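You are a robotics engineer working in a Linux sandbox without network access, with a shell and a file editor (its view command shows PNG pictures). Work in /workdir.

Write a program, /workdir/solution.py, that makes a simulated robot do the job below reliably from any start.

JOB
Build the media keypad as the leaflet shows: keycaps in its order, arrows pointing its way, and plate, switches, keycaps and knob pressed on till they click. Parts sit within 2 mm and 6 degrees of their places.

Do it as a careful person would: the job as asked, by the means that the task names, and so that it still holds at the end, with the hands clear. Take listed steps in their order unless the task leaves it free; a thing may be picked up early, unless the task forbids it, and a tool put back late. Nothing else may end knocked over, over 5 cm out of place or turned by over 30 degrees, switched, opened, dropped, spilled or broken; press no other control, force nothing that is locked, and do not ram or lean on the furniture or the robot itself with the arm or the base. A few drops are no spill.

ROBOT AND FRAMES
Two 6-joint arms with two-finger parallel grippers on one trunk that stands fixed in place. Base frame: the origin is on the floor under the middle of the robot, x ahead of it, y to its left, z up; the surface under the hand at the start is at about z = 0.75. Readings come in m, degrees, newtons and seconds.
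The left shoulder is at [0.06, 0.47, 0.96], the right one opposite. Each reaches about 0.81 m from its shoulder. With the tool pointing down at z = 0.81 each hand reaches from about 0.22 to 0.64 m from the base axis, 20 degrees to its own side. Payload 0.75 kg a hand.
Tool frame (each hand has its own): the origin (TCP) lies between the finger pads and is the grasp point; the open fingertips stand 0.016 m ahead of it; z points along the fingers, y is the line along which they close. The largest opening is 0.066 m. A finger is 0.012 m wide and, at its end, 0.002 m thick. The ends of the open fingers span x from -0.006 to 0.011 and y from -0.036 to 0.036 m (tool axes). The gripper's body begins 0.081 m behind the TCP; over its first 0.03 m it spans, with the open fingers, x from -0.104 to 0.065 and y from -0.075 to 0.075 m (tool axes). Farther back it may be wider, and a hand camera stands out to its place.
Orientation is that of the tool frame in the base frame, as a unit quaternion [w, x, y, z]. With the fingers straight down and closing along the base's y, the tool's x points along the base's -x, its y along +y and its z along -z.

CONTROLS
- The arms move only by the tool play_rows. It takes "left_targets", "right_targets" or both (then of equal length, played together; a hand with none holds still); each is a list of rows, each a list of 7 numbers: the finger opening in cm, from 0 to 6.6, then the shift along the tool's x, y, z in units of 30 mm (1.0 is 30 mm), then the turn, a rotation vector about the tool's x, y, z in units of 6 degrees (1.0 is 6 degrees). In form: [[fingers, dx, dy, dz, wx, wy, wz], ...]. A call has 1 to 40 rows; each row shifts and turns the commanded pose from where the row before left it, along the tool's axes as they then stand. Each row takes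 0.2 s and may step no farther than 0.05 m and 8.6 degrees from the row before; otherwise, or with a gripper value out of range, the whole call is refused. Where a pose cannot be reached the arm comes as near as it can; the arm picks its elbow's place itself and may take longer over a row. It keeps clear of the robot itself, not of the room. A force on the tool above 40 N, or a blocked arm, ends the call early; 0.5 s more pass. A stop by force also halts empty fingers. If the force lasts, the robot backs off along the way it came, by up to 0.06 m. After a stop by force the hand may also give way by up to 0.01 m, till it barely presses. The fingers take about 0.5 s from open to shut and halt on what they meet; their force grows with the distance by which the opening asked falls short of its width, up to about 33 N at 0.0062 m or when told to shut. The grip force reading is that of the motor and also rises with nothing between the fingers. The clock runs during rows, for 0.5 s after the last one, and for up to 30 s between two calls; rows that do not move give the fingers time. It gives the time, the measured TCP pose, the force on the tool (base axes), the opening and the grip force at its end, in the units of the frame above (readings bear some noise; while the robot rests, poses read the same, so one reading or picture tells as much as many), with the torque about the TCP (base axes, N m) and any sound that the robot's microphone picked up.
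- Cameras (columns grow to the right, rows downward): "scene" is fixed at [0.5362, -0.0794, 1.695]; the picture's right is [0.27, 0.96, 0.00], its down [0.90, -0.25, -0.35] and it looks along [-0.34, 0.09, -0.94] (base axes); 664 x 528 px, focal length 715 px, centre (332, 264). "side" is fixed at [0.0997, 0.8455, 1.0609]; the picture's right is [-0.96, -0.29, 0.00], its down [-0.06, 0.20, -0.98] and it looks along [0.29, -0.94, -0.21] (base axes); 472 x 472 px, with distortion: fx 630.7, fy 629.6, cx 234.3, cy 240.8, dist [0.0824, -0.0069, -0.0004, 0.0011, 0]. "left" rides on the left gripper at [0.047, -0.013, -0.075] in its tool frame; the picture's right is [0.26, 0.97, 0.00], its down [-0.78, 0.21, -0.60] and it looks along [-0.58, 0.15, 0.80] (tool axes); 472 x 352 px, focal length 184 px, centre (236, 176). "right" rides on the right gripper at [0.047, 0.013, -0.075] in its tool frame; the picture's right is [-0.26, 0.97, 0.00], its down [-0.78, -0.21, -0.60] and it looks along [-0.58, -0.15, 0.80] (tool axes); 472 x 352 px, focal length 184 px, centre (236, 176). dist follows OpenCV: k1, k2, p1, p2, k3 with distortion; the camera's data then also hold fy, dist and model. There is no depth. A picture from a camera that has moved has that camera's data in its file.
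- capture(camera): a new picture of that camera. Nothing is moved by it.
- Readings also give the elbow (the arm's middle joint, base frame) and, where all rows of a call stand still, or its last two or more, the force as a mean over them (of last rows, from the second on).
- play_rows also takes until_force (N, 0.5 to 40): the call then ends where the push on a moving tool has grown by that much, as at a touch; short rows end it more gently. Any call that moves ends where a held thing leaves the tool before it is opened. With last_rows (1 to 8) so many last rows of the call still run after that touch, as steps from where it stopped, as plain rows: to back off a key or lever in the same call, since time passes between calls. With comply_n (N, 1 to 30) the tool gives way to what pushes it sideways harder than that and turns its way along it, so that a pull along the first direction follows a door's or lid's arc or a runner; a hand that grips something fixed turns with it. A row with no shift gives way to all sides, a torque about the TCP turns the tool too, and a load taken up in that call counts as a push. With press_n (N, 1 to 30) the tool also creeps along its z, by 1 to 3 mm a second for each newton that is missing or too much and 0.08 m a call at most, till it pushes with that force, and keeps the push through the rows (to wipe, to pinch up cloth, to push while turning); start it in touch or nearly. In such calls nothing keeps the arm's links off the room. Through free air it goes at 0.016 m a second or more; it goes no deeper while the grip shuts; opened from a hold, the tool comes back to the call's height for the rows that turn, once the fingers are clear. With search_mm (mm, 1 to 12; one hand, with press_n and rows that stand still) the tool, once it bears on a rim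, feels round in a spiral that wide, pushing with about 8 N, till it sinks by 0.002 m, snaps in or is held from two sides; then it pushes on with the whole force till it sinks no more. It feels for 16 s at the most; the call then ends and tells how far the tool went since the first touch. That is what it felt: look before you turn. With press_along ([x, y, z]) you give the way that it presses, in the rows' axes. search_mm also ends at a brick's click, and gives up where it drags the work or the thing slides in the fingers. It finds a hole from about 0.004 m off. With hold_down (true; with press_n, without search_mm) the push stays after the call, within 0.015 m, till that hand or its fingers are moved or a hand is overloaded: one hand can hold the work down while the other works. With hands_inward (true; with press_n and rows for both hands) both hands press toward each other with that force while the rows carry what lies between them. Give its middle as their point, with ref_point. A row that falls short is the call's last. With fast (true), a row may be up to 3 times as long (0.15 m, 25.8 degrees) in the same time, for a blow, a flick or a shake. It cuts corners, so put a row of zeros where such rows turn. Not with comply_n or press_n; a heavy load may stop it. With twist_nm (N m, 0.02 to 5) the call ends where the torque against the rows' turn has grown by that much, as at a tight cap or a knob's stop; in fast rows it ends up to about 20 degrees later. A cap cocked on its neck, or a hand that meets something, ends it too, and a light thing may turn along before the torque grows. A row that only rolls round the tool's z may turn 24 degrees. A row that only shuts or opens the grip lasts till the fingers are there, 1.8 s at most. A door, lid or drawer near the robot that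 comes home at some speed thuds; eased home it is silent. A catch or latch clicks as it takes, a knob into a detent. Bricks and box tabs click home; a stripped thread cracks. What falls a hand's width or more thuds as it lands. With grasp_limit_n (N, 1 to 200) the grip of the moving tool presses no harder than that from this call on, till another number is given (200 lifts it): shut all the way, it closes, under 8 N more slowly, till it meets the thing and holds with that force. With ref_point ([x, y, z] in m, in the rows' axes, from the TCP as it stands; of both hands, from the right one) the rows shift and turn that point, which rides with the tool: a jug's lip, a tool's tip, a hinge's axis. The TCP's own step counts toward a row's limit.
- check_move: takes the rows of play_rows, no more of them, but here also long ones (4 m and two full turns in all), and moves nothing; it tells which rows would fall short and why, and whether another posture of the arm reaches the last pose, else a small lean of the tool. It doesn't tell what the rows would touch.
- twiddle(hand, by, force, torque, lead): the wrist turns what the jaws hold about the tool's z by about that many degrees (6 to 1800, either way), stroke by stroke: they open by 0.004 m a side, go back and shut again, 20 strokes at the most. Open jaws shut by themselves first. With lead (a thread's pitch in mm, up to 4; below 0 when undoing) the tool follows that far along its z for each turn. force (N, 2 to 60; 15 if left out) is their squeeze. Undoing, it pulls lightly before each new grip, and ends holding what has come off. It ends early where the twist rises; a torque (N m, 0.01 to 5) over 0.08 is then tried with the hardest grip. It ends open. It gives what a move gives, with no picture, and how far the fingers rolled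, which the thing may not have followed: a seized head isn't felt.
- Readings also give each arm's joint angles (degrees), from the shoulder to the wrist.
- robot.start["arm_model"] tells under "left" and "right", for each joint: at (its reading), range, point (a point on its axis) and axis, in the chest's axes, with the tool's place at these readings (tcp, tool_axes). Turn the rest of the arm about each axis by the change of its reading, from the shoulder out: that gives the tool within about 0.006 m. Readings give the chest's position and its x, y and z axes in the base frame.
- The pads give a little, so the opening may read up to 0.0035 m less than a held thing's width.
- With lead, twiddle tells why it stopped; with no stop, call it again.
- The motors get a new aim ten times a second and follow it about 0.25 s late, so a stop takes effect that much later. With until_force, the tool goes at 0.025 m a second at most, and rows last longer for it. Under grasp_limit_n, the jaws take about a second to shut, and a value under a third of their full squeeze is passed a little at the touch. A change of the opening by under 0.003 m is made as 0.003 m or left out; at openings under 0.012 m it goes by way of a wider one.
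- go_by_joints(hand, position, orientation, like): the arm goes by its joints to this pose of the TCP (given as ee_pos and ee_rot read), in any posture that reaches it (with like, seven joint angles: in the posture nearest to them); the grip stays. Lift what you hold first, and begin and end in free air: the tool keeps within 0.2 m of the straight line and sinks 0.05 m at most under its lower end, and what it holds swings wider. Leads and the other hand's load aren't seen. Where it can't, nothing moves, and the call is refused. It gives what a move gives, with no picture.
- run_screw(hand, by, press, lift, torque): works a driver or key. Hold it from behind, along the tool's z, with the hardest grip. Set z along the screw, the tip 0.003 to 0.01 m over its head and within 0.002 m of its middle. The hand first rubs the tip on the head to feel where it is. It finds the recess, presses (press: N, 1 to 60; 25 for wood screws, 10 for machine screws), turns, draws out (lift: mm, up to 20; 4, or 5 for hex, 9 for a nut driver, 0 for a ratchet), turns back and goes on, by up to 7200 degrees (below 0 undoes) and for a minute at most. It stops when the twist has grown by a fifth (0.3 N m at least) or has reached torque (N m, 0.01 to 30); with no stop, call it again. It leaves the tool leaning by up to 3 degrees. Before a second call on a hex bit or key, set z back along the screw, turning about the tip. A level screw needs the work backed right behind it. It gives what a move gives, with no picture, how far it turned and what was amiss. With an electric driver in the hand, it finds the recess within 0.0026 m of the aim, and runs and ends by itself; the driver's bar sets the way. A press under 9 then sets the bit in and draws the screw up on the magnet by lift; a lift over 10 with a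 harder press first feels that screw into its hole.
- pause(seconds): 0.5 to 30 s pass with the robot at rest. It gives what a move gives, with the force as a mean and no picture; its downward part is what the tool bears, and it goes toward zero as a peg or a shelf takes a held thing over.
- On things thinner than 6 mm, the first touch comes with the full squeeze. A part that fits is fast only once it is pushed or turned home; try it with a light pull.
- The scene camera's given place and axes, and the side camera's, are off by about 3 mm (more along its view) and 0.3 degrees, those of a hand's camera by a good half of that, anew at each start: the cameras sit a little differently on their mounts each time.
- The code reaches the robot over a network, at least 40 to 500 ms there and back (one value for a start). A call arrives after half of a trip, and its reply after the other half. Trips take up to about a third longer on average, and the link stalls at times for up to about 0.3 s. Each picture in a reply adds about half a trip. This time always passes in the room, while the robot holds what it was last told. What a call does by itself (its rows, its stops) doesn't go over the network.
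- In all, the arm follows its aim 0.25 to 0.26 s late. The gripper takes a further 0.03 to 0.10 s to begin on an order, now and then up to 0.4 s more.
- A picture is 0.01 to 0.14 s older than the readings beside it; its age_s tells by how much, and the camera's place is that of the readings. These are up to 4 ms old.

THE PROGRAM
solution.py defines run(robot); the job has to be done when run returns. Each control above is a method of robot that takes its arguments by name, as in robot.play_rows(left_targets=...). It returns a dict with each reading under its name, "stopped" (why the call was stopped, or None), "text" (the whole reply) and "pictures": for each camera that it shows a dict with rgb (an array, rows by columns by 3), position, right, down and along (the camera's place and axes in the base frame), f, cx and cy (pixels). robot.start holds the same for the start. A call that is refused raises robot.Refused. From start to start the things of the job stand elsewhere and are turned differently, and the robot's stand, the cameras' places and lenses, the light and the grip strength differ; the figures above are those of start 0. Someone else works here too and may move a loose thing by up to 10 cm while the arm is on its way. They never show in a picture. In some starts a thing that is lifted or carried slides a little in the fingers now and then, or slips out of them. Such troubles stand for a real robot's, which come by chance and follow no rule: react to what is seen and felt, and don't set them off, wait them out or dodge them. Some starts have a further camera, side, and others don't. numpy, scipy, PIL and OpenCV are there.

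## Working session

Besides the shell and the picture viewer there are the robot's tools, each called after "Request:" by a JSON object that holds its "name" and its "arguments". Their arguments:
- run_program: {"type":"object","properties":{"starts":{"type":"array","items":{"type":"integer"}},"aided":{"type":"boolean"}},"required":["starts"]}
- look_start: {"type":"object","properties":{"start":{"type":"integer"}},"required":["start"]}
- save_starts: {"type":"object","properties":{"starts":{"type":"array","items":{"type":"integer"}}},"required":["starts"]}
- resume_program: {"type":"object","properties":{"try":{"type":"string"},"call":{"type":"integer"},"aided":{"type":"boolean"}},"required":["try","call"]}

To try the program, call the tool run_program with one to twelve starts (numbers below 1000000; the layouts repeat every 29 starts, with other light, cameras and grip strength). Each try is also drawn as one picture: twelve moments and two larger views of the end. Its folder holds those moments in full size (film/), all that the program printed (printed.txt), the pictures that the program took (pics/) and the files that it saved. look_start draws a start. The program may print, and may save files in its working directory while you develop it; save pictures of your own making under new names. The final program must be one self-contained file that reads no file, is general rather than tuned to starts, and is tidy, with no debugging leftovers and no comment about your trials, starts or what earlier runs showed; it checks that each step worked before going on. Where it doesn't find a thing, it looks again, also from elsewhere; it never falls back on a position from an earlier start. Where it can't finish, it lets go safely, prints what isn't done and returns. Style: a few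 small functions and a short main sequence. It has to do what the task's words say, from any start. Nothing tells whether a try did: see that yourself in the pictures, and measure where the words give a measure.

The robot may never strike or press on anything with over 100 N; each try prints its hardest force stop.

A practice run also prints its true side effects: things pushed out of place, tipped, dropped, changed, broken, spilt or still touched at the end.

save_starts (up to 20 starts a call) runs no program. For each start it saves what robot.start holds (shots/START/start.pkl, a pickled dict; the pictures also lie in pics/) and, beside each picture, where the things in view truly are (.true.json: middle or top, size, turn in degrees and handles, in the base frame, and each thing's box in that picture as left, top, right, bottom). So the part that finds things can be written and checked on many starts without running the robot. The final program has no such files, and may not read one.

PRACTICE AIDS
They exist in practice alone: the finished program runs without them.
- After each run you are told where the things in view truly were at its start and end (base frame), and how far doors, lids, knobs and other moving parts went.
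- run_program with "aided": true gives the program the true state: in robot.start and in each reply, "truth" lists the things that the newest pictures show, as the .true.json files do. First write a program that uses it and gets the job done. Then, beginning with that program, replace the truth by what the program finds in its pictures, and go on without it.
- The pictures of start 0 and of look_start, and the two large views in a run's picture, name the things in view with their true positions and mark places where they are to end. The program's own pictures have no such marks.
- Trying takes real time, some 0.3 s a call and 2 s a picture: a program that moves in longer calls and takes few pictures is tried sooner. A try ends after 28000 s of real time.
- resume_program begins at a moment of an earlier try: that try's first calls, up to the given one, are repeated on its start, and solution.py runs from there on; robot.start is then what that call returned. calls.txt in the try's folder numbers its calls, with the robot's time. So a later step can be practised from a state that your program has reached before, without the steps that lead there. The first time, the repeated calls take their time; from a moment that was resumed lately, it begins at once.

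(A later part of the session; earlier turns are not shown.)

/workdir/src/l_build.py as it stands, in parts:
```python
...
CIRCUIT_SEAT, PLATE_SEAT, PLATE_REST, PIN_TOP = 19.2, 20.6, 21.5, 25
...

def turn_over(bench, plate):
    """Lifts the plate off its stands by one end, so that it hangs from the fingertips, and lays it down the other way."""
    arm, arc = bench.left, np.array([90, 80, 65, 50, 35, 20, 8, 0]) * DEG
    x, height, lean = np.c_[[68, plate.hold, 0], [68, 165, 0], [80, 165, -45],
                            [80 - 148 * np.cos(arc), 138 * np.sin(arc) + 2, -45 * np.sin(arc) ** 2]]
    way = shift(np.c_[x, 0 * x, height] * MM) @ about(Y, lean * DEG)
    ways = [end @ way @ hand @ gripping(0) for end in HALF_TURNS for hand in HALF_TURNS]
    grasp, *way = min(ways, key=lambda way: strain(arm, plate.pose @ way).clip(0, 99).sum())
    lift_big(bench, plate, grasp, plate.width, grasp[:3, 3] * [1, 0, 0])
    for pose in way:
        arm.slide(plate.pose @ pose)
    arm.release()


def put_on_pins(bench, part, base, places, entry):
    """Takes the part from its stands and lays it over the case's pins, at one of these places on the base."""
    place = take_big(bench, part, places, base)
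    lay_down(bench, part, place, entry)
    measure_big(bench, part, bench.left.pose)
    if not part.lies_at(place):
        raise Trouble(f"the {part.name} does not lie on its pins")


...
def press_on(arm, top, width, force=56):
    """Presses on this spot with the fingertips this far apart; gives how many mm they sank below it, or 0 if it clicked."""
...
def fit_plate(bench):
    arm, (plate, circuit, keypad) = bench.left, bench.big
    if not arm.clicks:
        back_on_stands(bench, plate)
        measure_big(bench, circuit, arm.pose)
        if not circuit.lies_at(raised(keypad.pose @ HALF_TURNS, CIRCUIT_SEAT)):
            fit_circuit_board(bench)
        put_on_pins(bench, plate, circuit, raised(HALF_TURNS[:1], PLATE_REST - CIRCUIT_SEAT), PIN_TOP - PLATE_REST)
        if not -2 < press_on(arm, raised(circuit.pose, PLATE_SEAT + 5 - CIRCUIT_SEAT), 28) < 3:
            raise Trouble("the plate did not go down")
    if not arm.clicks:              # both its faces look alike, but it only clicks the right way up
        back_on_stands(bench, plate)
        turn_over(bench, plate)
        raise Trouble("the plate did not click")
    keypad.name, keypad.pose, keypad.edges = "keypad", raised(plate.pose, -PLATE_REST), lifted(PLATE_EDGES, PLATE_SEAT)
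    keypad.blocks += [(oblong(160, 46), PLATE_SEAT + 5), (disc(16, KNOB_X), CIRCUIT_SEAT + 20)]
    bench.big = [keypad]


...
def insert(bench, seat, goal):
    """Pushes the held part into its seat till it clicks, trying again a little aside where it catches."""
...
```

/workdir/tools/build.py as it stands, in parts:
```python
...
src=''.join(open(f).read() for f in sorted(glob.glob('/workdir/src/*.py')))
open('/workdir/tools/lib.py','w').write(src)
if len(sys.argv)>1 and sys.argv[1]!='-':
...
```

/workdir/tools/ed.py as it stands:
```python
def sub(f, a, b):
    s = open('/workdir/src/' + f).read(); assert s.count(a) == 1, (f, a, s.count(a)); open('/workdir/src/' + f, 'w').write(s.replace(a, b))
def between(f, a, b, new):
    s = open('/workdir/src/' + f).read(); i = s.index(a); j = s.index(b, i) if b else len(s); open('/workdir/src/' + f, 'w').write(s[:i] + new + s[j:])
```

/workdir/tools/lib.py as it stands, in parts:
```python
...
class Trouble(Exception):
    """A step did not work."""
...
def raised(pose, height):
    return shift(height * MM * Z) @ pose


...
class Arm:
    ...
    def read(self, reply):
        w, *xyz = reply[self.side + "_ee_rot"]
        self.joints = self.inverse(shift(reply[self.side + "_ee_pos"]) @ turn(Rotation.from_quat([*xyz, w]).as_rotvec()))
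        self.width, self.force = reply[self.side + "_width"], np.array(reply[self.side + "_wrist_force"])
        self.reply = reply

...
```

Request:
{"name": "run_program", "arguments": {"starts": [511,512,513,514], "aided": true}}

```text
start 511: the program ran to its end; ended at 778 s after 556 calls; force stops 0; side effects: none; picture: runs/101_start511/film.png
truly, at the start (base frame, m): keypad case middle [0.279, 0.146, 0.774], turned 45.0 degrees; keypad circuit board middle [0.385, 0.355, 0.779], turned -90.0 degrees; switch plate middle [0.295, 0.355, 0.771], turned -90.0 degrees; key switch middle [0.292, -0.113, 0.768], turned -111.0 degrees; key switch middle [0.46, -0.004, 0.757], turned 104.0 degrees; key switch middle [0.385, 0.026, 0.768], turned -178.0 degrees; key switch middle [0.355, -0.059, 0.768], turned -132.0 degrees; key switch middle [0.456, -0.138, 0.757], turned 136.0 degrees; keycap middle [0.413, -0.071, 0.765], turned -136.0 degrees; keycap middle [0.437, 0.132, 0.765], turned -124.0 degrees; keycap middle [0.436, 0.08, 0.765], turned -7.0 degrees; keycap middle [0.396, -0.162, 0.754], turned -34.0 degrees; keycap middle [0.313, -0.055, 0.765], turned 1.0 degrees; knurled knob middle [0.25, -0.101, 0.769], turned -112.0 degrees; project board middle [0.34, 0.16, 0.759], turned -90.0 degrees; leaflet middle [0.568, 0.16, 0.883], turned -90.0 degrees
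truly, at the end (base frame, m): keypad case middle [0.282, 0.148, 0.774], turned 45.0 degrees; keypad circuit board middle [0.278, 0.15, 0.797], turned -133.0 degrees; switch plate middle [0.292, 0.223, 0.779], turned -81.0 degrees; key switch middle [0.292, -0.113, 0.768], turned -111.0 degrees; key switch middle [0.46, -0.004, 0.757], turned 104.0 degrees; key switch middle [0.385, 0.026, 0.768], turned -178.0 degrees; key switch middle [0.355, -0.059, 0.768], turned -132.0 degrees; key switch middle [0.456, -0.138, 0.757], turned 136.0 degrees; keycap middle [0.413, -0.071, 0.765], turned -136.0 degrees; keycap middle [0.437, 0.132, 0.765], turned -124.0 degrees; keycap middle [0.436, 0.08, 0.765], turned -7.0 degrees; keycap middle [0.396, -0.162, 0.754], turned -34.0 degrees; keycap middle [0.313, -0.055, 0.765], turned 1.0 degrees; knurled knob middle [0.25, -0.101, 0.769], turned -112.0 degrees; project board middle [0.34, 0.16, 0.759], turned -90.0 degrees; leaflet middle [0.568, 0.16, 0.883], turned -90.0 degrees
#127 the circuit board does not lie on its pins
#182 the circuit board does not lie on its pins
#246 the circuit board does not lie on its pins
#304 the circuit board does not lie on its pins
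#365 the circuit board does not lie on its pins
#427 the circuit board does not lie on its pins
#491 the circuit board does not lie on its pins
#556 the circuit board does not lie on its pins
GAVE UP the circuit board does not lie on its pins
end #556

start 512: the program ran to its end; ended at 263 s after 191 calls; force stops 0; side effects: none; picture: runs/101_start512/film.png
truly, at the start (base frame, m): keypad case middle [0.444, 0.155, 0.774], turned -90.0 degrees; keypad circuit board middle [0.435, 0.35, 0.779], turned -90.0 degrees; switch plate middle [0.345, 0.351, 0.771], turned -90.0 degrees; key switch middle [0.441, 0.046, 0.768], turned -146.0 degrees; key switch middle [0.458, -0.102, 0.768], turned -37.0 degrees; key switch middle [0.341, -0.191, 0.757], turned -1.0 degrees; key switch middle [0.302, 0.024, 0.768], turned 73.0 degrees; key switch middle [0.332, -0.081, 0.77], turned -90.0 degrees; keycap middle [0.396, 0.043, 0.765], turned 129.0 degrees; keycap middle [0.404, -0.033, 0.765], turned 132.0 degrees; keycap middle [0.396, 0.086, 0.765], turned 37.0 degrees; keycap middle [0.355, 0.126, 0.765], turned -95.0 degrees; keycap middle [0.297, -0.09, 0.765], turned -30.0 degrees; knurled knob middle [0.385, -0.131, 0.769], turned 67.0 degrees; project board middle [0.389, 0.155, 0.759], turned -90.0 degrees; leaflet middle [0.618, 0.16, 0.883], turned -90.0 degrees
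truly, at the end (base frame, m): keypad case middle [0.444, 0.155, 0.774], turned -90.0 degrees; keypad circuit board middle [0.444, 0.156, 0.79], turned 90.0 degrees; switch plate middle [0.444, 0.155, 0.784], turned 90.0 degrees; key switch middle [0.441, 0.046, 0.768], turned -146.0 degrees; key switch middle [0.458, -0.102, 0.768], turned -37.0 degrees; key switch middle [0.341, -0.191, 0.757], turned -1.0 degrees; key switch middle [0.302, 0.024, 0.768], turned 73.0 degrees; key switch middle [0.332, -0.081, 0.77], turned -90.0 degrees; keycap middle [0.396, 0.043, 0.765], turned 129.0 degrees; keycap middle [0.404, -0.033, 0.765], turned 132.0 degrees; keycap middle [0.396, 0.086, 0.765], turned 37.0 degrees; keycap middle [0.355, 0.126, 0.765], turned -95.0 degrees; keycap middle [0.297, -0.09, 0.765], turned -30.0 degrees; knurled knob middle [0.385, -0.13, 0.769], turned 67.0 degrees; project board middle [0.389, 0.155, 0.759], turned -90.0 degrees; leaflet middle [0.618, 0.16, 0.883], turned -90.0 degrees
clicks 1
end #191

start 513: the program ran to its end; ended at 845 s after 561 calls; force stops 0; side effects: kp cap blue on the floor; picture: runs/101_start513/film.png
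truly, at the start (base frame, m): keypad case middle [0.435, 0.246, 0.774], turned 173.0 degrees; keypad circuit board middle [0.485, 0.405, 0.779], turned -90.0 degrees; switch plate middle [0.395, 0.405, 0.771], turned -90.0 degrees; key switch middle [0.343, 0.05, 0.768], turned 146.0 degrees; key switch middle [0.317, 0.24, 0.757], turned -144.0 degrees; key switch middle [0.556, -0.113, 0.758], turned -9.0 degrees; key switch middle [0.443, 0.184, 0.768], turned 135.0 degrees; key switch middle [0.542, 0.018, 0.768], turned 161.0 degrees; keycap middle [0.327, 0.015, 0.761], turned -112.0 degrees; keycap middle [0.345, 0.146, 0.765], turned 174.0 degrees; keycap middle [0.414, -0.081, 0.765], turned -25.0 degrees; keycap middle [0.312, -0.044, 0.754], turned 69.0 degrees; keycap middle [0.33, 0.106, 0.762], turned 47.0 degrees; knurled knob middle [0.484, -0.071, 0.769], turned -107.0 degrees; project board middle [0.44, 0.21, 0.759], turned -90.0 degrees; precision screwdriver middle [0.673, -0.072, 0.756], turned -6.0 degrees
truly, at the end (base frame, m): keypad case middle [0.432, 0.247, 0.774], turned 173.0 degrees; keypad circuit board middle [0.433, 0.247, 0.796], turned -6.0 degrees; switch plate middle [0.396, 0.269, 0.781], turned -93.0 degrees; key switch middle [0.343, 0.05, 0.768], turned 146.0 degrees; key switch middle [0.317, 0.24, 0.757], turned -144.0 degrees; key switch middle [0.556, -0.113, 0.758], turned -9.0 degrees; key switch middle [0.443, 0.184, 0.768], turned 135.0 degrees; key switch middle [0.542, 0.018, 0.768], turned 161.0 degrees; keycap middle [0.261, 0.026, 0.008], turned 15.0 degrees; keycap middle [0.345, 0.146, 0.765], turned 174.0 degrees; keycap middle [0.414, -0.081, 0.765], turned -25.0 degrees; keycap middle [0.312,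 -0.044, 0.754], turned 69.0 degrees; keycap middle [0.329, 0.105, 0.761], turned 36.0 degrees; knurled knob middle [0.484, -0.071, 0.769], turned -107.0 degrees; project board middle [0.44, 0.21, 0.759], turned -90.0 degrees; leaflet middle [0.668, 0.21, 0.883], turned -90.0 degrees
#138 the circuit board does not lie on its pins
#209 the circuit board does not lie on its pins
#280 the circuit board does not lie on its pins
#343 the circuit board does not lie on its pins
#364 the left arm was stopped: stopped in row 11 (left hand): the held thing left the tool; the commanded pose is now the measured one
#446 the circuit board does not lie on its pins
#504 the circuit board does not lie on its pins
#561 the circuit board does not lie on its pins
GAVE UP the circuit board does not lie on its pins
end #561

start 514: the program ran to its end; ended at 368 s after 252 calls; force stops 0; side effects: none; picture: runs/101_start514/film.png
truly, at the start (base frame, m): keypad case middle [0.39, 0.032, 0.774], turned 139.0 degrees; keypad circuit board middle [0.484, 0.207, 0.779], turned -90.0 degrees; switch plate middle [0.394, 0.207, 0.771], turned -90.0 degrees; key switch middle [0.522, -0.212, 0.768], turned -40.0 degrees; key switch middle [0.454, -0.085, 0.768], turned -66.0 degrees; key switch middle [0.346, -0.069, 0.768], turned -150.0 degrees; key switch middle [0.406, -0.147, 0.768], turned 176.0 degrees; key switch middle [0.359, -0.192, 0.768], turned -112.0 degrees; keycap middle [0.538, -0.269, 0.765], turned -36.0 degrees; keycap middle [0.488, -0.195, 0.765], turned -5.0 degrees; keycap middle [0.452, -0.275, 0.765], turned -75.0 degrees; keycap middle [0.404, -0.278, 0.765], turned 106.0 degrees; keycap middle [0.532, -0.17, 0.765], turned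 -12.0 degrees; knurled knob middle [0.425, -0.209, 0.769], turned -148.0 degrees; project board middle [0.439, 0.012, 0.759], turned -90.0 degrees; leaflet middle [0.668, 0.01, 0.883], turned -90.0 degrees
truly, at the end (base frame, m): keypad case middle [0.41, 0.052, 0.774], turned -135.0 degrees; keypad circuit board middle [0.41, 0.052, 0.79], turned -135.0 degrees; switch plate middle [0.41, 0.052, 0.784], turned -135.0 degrees; key switch middle [0.522, -0.212, 0.768], turned -40.0 degrees; key switch middle [0.454, -0.085, 0.768], turned -66.0 degrees; key switch middle [0.346, -0.069, 0.768], turned -150.0 degrees; key switch middle [0.406, -0.147, 0.768], turned 176.0 degrees; key switch middle [0.358, -0.192, 0.768], turned -112.0 degrees; keycap middle [0.538, -0.269, 0.765], turned -36.0 degrees; keycap middle [0.487, -0.195, 0.765], turned -5.0 degrees; keycap middle [0.452, -0.275, 0.765], turned -75.0 degrees; keycap middle [0.404, -0.278, 0.765], turned 106.0 degrees; keycap middle [0.532, -0.17, 0.765], turned -12.0 degrees; knurled knob middle [0.425, -0.209, 0.769], turned -148.0 degrees; project board middle [0.439, 0.012, 0.759], turned -90.0 degrees; leaflet middle [0.668, 0.01, 0.883], turned -90.0 degrees
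clicks 1
end #252
```

```bash
cd /workdir; for s in 511 512 513 514; do echo == $s; grep -E "PEEK|clicks|^#" runs/101_start$s/out.txt | cut -c1-200 | head -30; done
```

```text
== 511
 PEEK z950 w45.4 F[ 0.1 -2.7 -5.7] [([0.293, 0.355, 0.936], -90.0, 0)]
 PEEK z942 w45.4 F[-4.2  5.1 -1. ] [([0.293, 0.384, 0.887], -91.0, 45)]
 PEEK z919 w45.4 F[ 1.  -0.8  2.7] [([0.294, 0.383, 0.863], -90.0, 44)]
 PEEK z916 w45.4 F[-2.7  4.2  0.1] [([0.294, 0.358, 0.861], -90.0, 43)]
 PEEK z907 w45.4 F[-3.6  6.2 -0.2] [([0.294, 0.316, 0.857], -90.0, 37)]
 PEEK z891 w45.4 F[ 4.7 -6.2 -3.7] [([0.295, 0.276, 0.85], -90.0, 26)]
 PEEK z865 w45.4 F[ 0.6 -1.9  2.1] [([0.294, 0.247, 0.833], -90.0, 15)]
 PEEK z834 w45.4 F[ 0.3 -2.   2.8] [([0.295, 0.227, 0.814], -90.0, 5)]
 PEEK z807 w45.4 F[ 0.1 -2.3  2.6] [([0.295, 0.22, 0.791], -90.0, 1)]
 PEEK z788 w45.4 F[-0.1 -2.2  4. ] [([0.295, 0.218, 0.779], -90.0, 5)]
 PEEK after [([0.294, 0.218, 0.779], -89.0, 5)]
== 512
 PEEK z949 w45.5 F[-0.9 -0.7 -6.1] [([0.342, 0.352, 0.934], -90.0, 0)]
 PEEK z943 w45.5 F[-6.3  5.9 -0.8] [([0.345, 0.38, 0.887], -90.0, 45)]
 PEEK z918 w45.5 F[ 1.3 -0.7  3.3] [([0.345, 0.381, 0.862], -90.0, 45)]
 PEEK z916 w45.5 F[-6.   5.6 -0.6] [([0.344, 0.354, 0.86], -90.0, 43)]
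 PEEK z907 w45.5 F[-5.5  5.1 -0.7] [([0.344, 0.313, 0.856], -90.0, 37)]
 PEEK z892 w45.5 F[ 4.6 -6.2 -3. ] [([0.345, 0.274, 0.849], -90.0, 26)]
 PEEK z866 w45.5 F[ 1.4 -1.9  2.4] [([0.343, 0.243, 0.833], -90.0, 15)]
 PEEK z835 w45.5 F[ 0.9 -2.7  1.7] [([0.344, 0.225, 0.814], -90.0, 5)]
 PEEK z807 w45.5 F[ 1.2 -1.9  1.9] [([0.344, 0.217, 0.79], -90.0, 1)]
 PEEK z788 w45.5 F[ 0.2 -3.   4.4] [([0.344, 0.216, 0.773], -90.0, 0)]
 PEEK after [([0.344, 0.217, 0.768], -90.0, 3)]
 PEEK end [([0.444, 0.155, 0.784], 90.0, 0)]
== 513
 PEEK z949 w45.4 F[ 1.3 -0.7 -6.9] [([0.393, 0.404, 0.932], -90.0, 3)]
 PEEK z942 w45.4 F[-5.   3.5  0. ] [([0.395, 0.435, 0.883], -90.0, 47)]
 PEEK z919 w45.4 F[ 0.7 -2.2  3.1] [([0.395, 0.436, 0.859], -90.0, 47)]
 PEEK z916 w45.4 F[-8.   5.8  0.3] [([0.395, 0.408, 0.857], -90.0, 46)]
 PEEK z907 w45.4 F[-6.8  4.2  0.2] [([0.394, 0.366, 0.852], -90.0, 39)]
 PEEK z891 w45.4 F[ 7.5 -4.8 -3.4] [([0.394, 0.326, 0.845], -90.0, 29)]
 PEEK z867 w45.4 F[ 0.1 -0.7  3.1] [([0.395, 0.296, 0.832], -90.0, 18)]
 PEEK z834 w45.4 F[ 0.7 -1.8  2.4] [([0.397, 0.278, 0.81], -90.0, 8)]
 PEEK z807 w45.4 F[ 1.3 -2.   2.7] [([0.398, 0.269, 0.787], -90.0, 3)]
 PEEK z790 w45.4 F[ 0.5 -1.9  4.6] [([0.398, 0.268, 0.782], -90.0, 6)]
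 PEEK after [([0.398, 0.268, 0.781], -89.0, 9)]
== 514
 PEEK z948 w45.3 F[-0.4  0.  -6.8] [([0.392, 0.208, 0.934], -89.0, 0)]
 PEEK z946 w45.3 F[ 9.5 -6.5 -2.7] [([0.393, 0.178, 0.885], -89.0, 44)]
 PEEK z923 w45.3 F[ 1.  -2.1  3.7] [([0.393, 0.179, 0.861], -89.0, 45)]
 PEEK z918 w45.3 F[ 9.4 -6.2 -3.9] [([0.392, 0.206, 0.858], -89.0, 43)]
 PEEK z910 w45.3 F[ 9.1 -5.  -4.9] [([0.393, 0.247, 0.854], -90.0, 37)]
 PEEK z892 w45.3 F[-3.3  3.2 -3.5] [([0.393, 0.286, 0.846], -89.0, 26)]
 PEEK z866 w45.3 F[-8.3  5.1  0.8] [([0.393, 0.317, 0.833], -89.0, 15)]
 PEEK z835 w45.3 F[-7.3  5.1  1.2] [([0.394, 0.335, 0.813], -90.0, 6)]
 PEEK z807 w45.3 F[-5.9  2.9  3.7] [([0.394, 0.342, 0.794], -89.0, 1)]
 PEEK z789 w45.6 F[-3.   2.2  5.5] [([0.394, 0.341, 0.786], -89.0, 10)]
 PEEK after [([0.389, 0.343, 0.764], -86.0, 6)]
 PEEK end [([0.41, 0.052, 0.784], -135.0, 0)]
```

View /workdir/runs/101_start511/film.png

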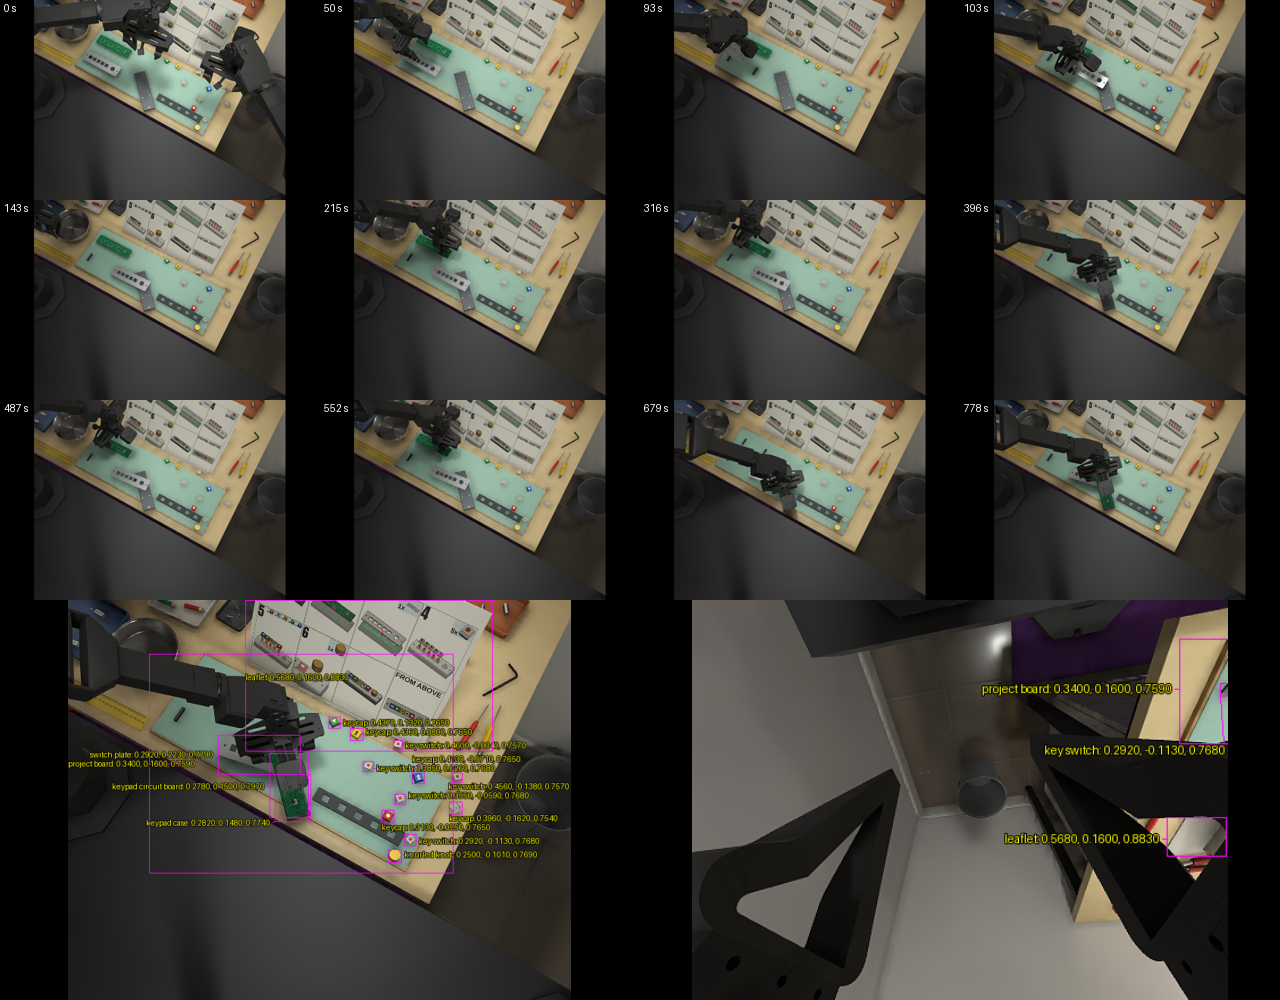

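```bash
cd /workdir/tools && python3 - <<'E'
import sys,re
sys.path.insert(0,'/workdir/tools')
from ed import *
s=open('/workdir/src/l_build.py').read()
a=s.index('def turn_over'); b=s.index('def put_on_pins')
s=s[:a]+s[b:]
old=s[s.index('        if not -2 < press_on(arm, raised(circuit.pose'):s.index('    keypad.name, keypad.pose')]
new='''        press_on(arm, raised(circuit.pose, PLATE_SEAT + 5 - CIRCUIT_SEAT), 28)
    if not arm.clicks:
        raise Trouble("the plate did not click")
'''
s=s.replace(old,new)
open('/workdir/src/l_build.py','w').write(s)
E
cd /workdir; cat exp/trace.py | head -80; cat exp/e43.py; grep -n "white" runs/100_start501/out.txt | cut -c1-220 | tail -40
```

```text
import pickle, sys, time, traceback, functools
np.set_printoptions(precision=2, suppress=True, linewidth=200)
OUT = open('out.txt', 'w', buffering=1); DEPTH = [0]; PICS = []; MOVES = []; STATE = dict(troubles=0, cap=2600, most=9, tag='')
class Enough(Exception): pass
def say(*a): print(' ' * DEPTH[0], *a, file=OUT)
def fmt(T): return '[%s]' % ' '.join('%.1f' % v for v in np.r_[T[:3, 3] / MM, rotation_vector(T) / DEG])
def brief(v):
    if isinstance(v, (Kind, Big)): return v.name
    if isinstance(v, Arm): return v.side
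    if isinstance(v, Thing): return 'Thing(%s %s%s)' % (v.kind and v.kind.name, (v.point / MM).round(), '' if v.pose is None else ' T%d' % (tilt_of(v.pose) / DEG))
    if isinstance(v, np.ndarray): return fmt(v) if v.shape == (4, 4) else str(v.round(1)) if v.shape == (3,) else str(v.shape)
    if isinstance(v, float): return '%.3f' % v
    if isinstance(v, tuple): return ' '.join(map(brief, v))
    return '' if isinstance(v, (Bench, View, Relief, list)) else str(v)
class Spy:
    def __init__(s, robot): s.r = robot; s.n = 0; s.t = 0; s.truth = None; s.start = robot.start; s.Refused = robot.Refused
    def __getattr__(s, name):
        def call(**k):
            if s.n > STATE['cap'] or STATE['troubles'] > STATE['most']: raise Enough('enough')
            try: r = getattr(s.r, name)(**k)
            except s.Refused as e: s.n += 1; say('!! refused', name, str(e)[:150]); raise
            s.n += 1; s.t = r.get('time', s.t)
            if name == 'capture':
                s.truth = r.get('truth'); s.pic = r['pictures'][k['camera']]
                if k['camera'] == 'scene': PICS.append(('scene', s.pic, camera_pose(s.pic), None, None, s.truth, [], 'scene'))
            odd = [l for l in r['text'].split('\n') if 'heard' in l or 'short' in l]
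            if odd or r.get('stopped'): say('!!', s.n, odd, r.get('stopped'), r.get('left_wrist_force'))
            return r
        return call
def traced(name, owner=None):
    f = getattr(owner, name) if owner else globals()[name]
    @functools.wraps(f)
    def g(*a, **k):
        say('>', name, '#%d t%.0f' % (SPY.n, SPY.t), brief(tuple(x for x in a if not isinstance(x, np.ndarray)))); DEPTH[0] += 1; STATE['tag'] = name
        if name in CHECKPOINTS: checkpoint(a[0])
        try: r = f(*a, **k)
        except Trouble as e:
            if not hasattr(e, 'said'): say('TROUBLE', e); print('#%d' % SPY.n, e); e.said = 1; STATE['troubles'] += 1
            raise
        finally: DEPTH[0] -= 1
        if r is not None: say('<', name, brief(r))
        elif name == 'inspect': say('<', brief(a[1]), a[1] in a[0].loose)
        elif name == 'survey': say('<', ' '.join(str((t.point[:2] / MM).round()) + PAINTS[np.argmax(t.paints[:-1])][:3] for t in a[0].loose))
        return r
    setattr(owner, name, g) if owner else globals().__setitem__(name, g)
CHECKPOINTS = ('fit_small', 'fit_plate', 'fit_circuit_board')
def checkpoint(b):
    idx = lambda k: KINDS.index(k) if k else None
    pickle.dump(dict(arms=[{k: v for k, v in vars(a).items() if k not in ('robot', 'part')} for a in b.arms], board=b.board, leaflet=b.leaflet,
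        parts=[vars(p) for p in (b.circuit, b.plate, b.keypad)], big=[p.name for p in b.big], loose=[(t.point, t.paints, idx(t.kind), t.pose) for t in b.loose]), open('ck%d.pkl' % SPY.n, 'wb'))
def restore(robot, name):
    S = pickle.load(open('/workdir/runs/' + name, 'rb')); b = Bench.__new__(Bench); b.robot = robot
    b.arms = b.left, b.right = Arm.__new__(Arm), Arm.__new__(Arm)
    for a, d in zip(b.arms, S['arms']): a.shunned = []; vars(a).update(d); a.robot = robot; a.part = None; a.read(robot.start)
    b.board, b.leaflet = S['board'], S['leaflet']; parts = b.circuit, b.plate, b.keypad = [Big(**{k: v for k, v in d.items() if k != "littered"}) for d in S["parts"]]; b.big = [p for p in parts if p.name in S['big']]
    first = pickle.load(open('/workdir/runs/' + name.split('/')[0] + '/pics.pkl', 'rb'))[0][1]; robot.start.setdefault('pictures', {})['scene'] = first
    b.wary, b.tips, b.first_view = False, 0, View(first); b.loose = [Thing(p, q, None if k is None else KINDS[k], T) for p, q, k, T in S['loose']]
    return b
for n in '''inspect look_over_table pick_up set_down choose_grasp choose_any_grasp move_into_the_open make_room measure_big find_big lay_down move_big put_on_pins
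 back_on_stands press_on sits_true has_entered lower fit_circuit_board fit_plate insert fit_small calibrate recover free_hands put_right tip_off take_big choose_big_grasp'''.split():
    if n in globals(): traced(n)
traced('survey', Bench); traced('get_ready', Bench)
locate_ = locate
def locate(view, edges, guess, spread, frame=None):
    pose, q = locate_(view, edges, guess, spread, frame); who = sys._getframe(1).f_code.co_name
    say(who, 'pic%d q%.2f' % (len(PICS) - 1, q), fmt(inv(guess) @ pose)); PICS[-1][6].append((edges, guess, pose))
    return pose, q
readings_ = readings
def readings(views, *a):
    r = readings_(views, *a); s = sorted(r, key=lambda x: -x[0]); say('pic%d' % (len(PICS) - 1), ' | '.join('%s %.2f T%d' % (k.name[:6], s, tilt_of(p) / DEG) for s, k, p in s[:5]))
    if r: PICS[-1][6].append((s[0][1].edges, s[0][2], s[0][2]))
    return r
look_ = Arm.look
def look(a):
    v = look_(a); PICS.append((STATE.get('tag'), SPY.pic, v.pose, a.pose, a.width, SPY.truth, [], a.side)); return v
Arm.look = look
slide_ = Arm.slide
def slide(a, goal, step=15 * MM):
    slide_(a, goal, step)
    if step < 4 * MM: say('slide', fmt(inv(goal) @ a.pose), 'F', a.force)
import os
START = int(os.getcwd().split('start')[-1]); SEATS = []
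FAKE = dict(todo=[KINDS[START % 7], KINDS[(START + 3) % 7]], now=False); RND = np.random.default_rng(START)
def record(bench, kind, seat, tag):
    v = bench.left.look(); k = bench.keypad
    SEATS.append(dict(pic=SPY.pic, pose=v.pose, open=v.open.astype(np.uint8), keypad=k.pose, edges=k.edges, kind=KINDS.index(kind), seat=seat, board=bench.board, tag=tag, truth=SPY.truth))
    pickle.dump(SEATS, open('seats.pkl', 'wb'))
def has_stayed(bench, kind, seat):
    record(bench, kind, seat, 'fake' if FAKE['now'] else 'click')
    if FAKE['now']:
        FAKE['now'] = False; raise Trouble('fake')
    return True
press_home_ = press_home
def press_home(bench, kind, seat):
    clicks = bench.left.clicks; r = press_home_(bench, kind, seat)
    record(bench, kind, seat, 'pressed' if bench.left.clicks > clicks else 'silent %s' % r)
    return r
lower_ = lower
def lower(arm, goal, entry):
    if arm.part in FAKE['todo']:
        FAKE['todo'].remove(arm.part); FAKE['now'] = True; a = RND.choice([1, -1]) * np.pi / 2 + RND.normal() * 0.3; r = RND.uniform(4, 8)
        say('FAKE CLICK', arm.part.name, a, r)
        arm.settle(raised(goal @ shift([r * np.cos(a) * MM, r * np.sin(a) * MM, 0]), entry + 2), -Z); arm.clicks += 1
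        return entry
    return lower_(arm, goal, entry)
825:   > move_into_the_open #1401 t2059  Thing(white keycap [271. -65. 766.] T179) right 0.024
831:    TROUBLE the white keycap is not in the right hand as it should be
836: > fit_small #1424 t2101  white keycap 3.050
861:   pic317 white  0.35 T179 | white  0.35 T179 | white  0.34 T0 | white  0.33 T0 | white  0.24 T99
862:   pic317 white  0.39 T179 | white  0.39 T179 | white  0.30 T0 | white  0.29 T0 | white  0.25 T174
863:   pic318 white  0.36 T179 | white  0.35 T179 | white  0.31 T0 | white  0.30 T0 | white  0.27 T100
864:   pic318 white  0.39 T179 | white  0.39 T179 | white  0.33 T0 | white  0.31 T0 | white  0.27 T99
865:   pic319 white  0.33 T179 | white  0.33 T179 | white  0.28 T0 | white  0.27 T0 | white  0.25 T99
866:   pic319 white  0.35 T179 | white  0.35 T179 | white  0.30 T0 | white  0.30 T0 | white  0.17 T179
867:  < Thing(white keycap [267.   8. 772.] T179) True
868:  > choose_grasp #1531 t2259  Thing(white keycap [267.   8. 772.] T179) 0
870:  > pick_up #1531 t2259  left Thing(white keycap [267.   8. 772.] T179)
875:   TROUBLE the white keycap is not in the left hand as it should be
880: > fit_small #1550 t2289  white keycap 3.050
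898:   pic339 white  -0.24 T99 | white  -0.24 T100 | switch -0.33 T104 | switch -0.33 T104 | switch -0.34 T146
904:   pic347 white  0.40 T179 | white  0.35 T179 | white  0.34 T0 | white  0.34 T0 | white  0.22 T100
905:   pic347 white  0.39 T179 | white  0.39 T179 | white  0.31 T0 | white  0.30 T0 | white  0.24 T176
906:   pic348 white  0.39 T179 | white  0.36 T179 | white  0.32 T0 | white  0.31 T99 | white  0.30 T0
907:   pic348 white  0.39 T179 | white  0.37 T179 | white  0.33 T0 | white  0.33 T0 | white  0.24 T99
908:   pic349 white  0.35 T179 | white  0.33 T179 | white  0.30 T0 | white  0.27 T0 | white  0.25 T100
909:   pic349 white  0.32 T179 | white  0.31 T0 | white  0.31 T0 | white  0.27 T179 | white  0.16 T100
910:  < Thing(white keycap [269.   7. 766.] T179) True
911:  > choose_grasp #1657 t2446  Thing(white keycap [269.   7. 766.] T179) 0
913:  > make_room #1657 t2446  Thing(white keycap [269.   7. 766.] T179) inf
914:   > choose_any_grasp #1657 t2446  Thing(white keycap [269.   7. 766.] T179)
916:   > move_into_the_open #1657 t2446  Thing(white keycap [269.   7. 766.] T179) left 0.024
928: > fit_small #1677 t2484  white keycap 3.050
946:   pic369 white  -0.03 T99 | white  -0.03 T99 | white  -0.06 T179 | white  -0.06 T179 | white  -0.09 T0
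949:   pic375 white  0.42 T179 | white  0.40 T179 | white  0.33 T0 | white  0.33 T0 | white  0.28 T100
950:   pic375 white  0.36 T179 | white  0.31 T179 | white  0.29 T0 | white  0.28 T0 | white  0.20 T99
951:   pic376 white  0.37 T179 | white  0.35 T179 | white  0.31 T0 | white  0.31 T0 | white  0.27 T100
952:   pic376 white  0.38 T179 | white  0.34 T179 | white  0.33 T0 | white  0.30 T0 | white  0.17 T0
953:   pic377 white  0.35 T179 | white  0.34 T179 | white  0.29 T100 | white  0.29 T100 | white  0.29 T0
954:   pic377 white  0.31 T0 | white  0.30 T179 | white  0.30 T179 | white  0.29 T0 | white  0.18 T99
955:  < Thing(white keycap [268.   7. 766.] T179) True
956:  > choose_grasp #1778 t2629  Thing(white keycap [268.   7. 766.] T179) 0
958:  > make_room #1778 t2629  Thing(white keycap [268.   7. 766.] T179) inf
959:   > choose_any_grasp #1778 t2629  Thing(white keycap [268.   7. 766.] T179)
961:   > move_into_the_open #1778 t2629  Thing(white keycap [268.   7. 766.] T179) right 0.024
967:    TROUBLE the white keycap is not in the right hand as it should be
```

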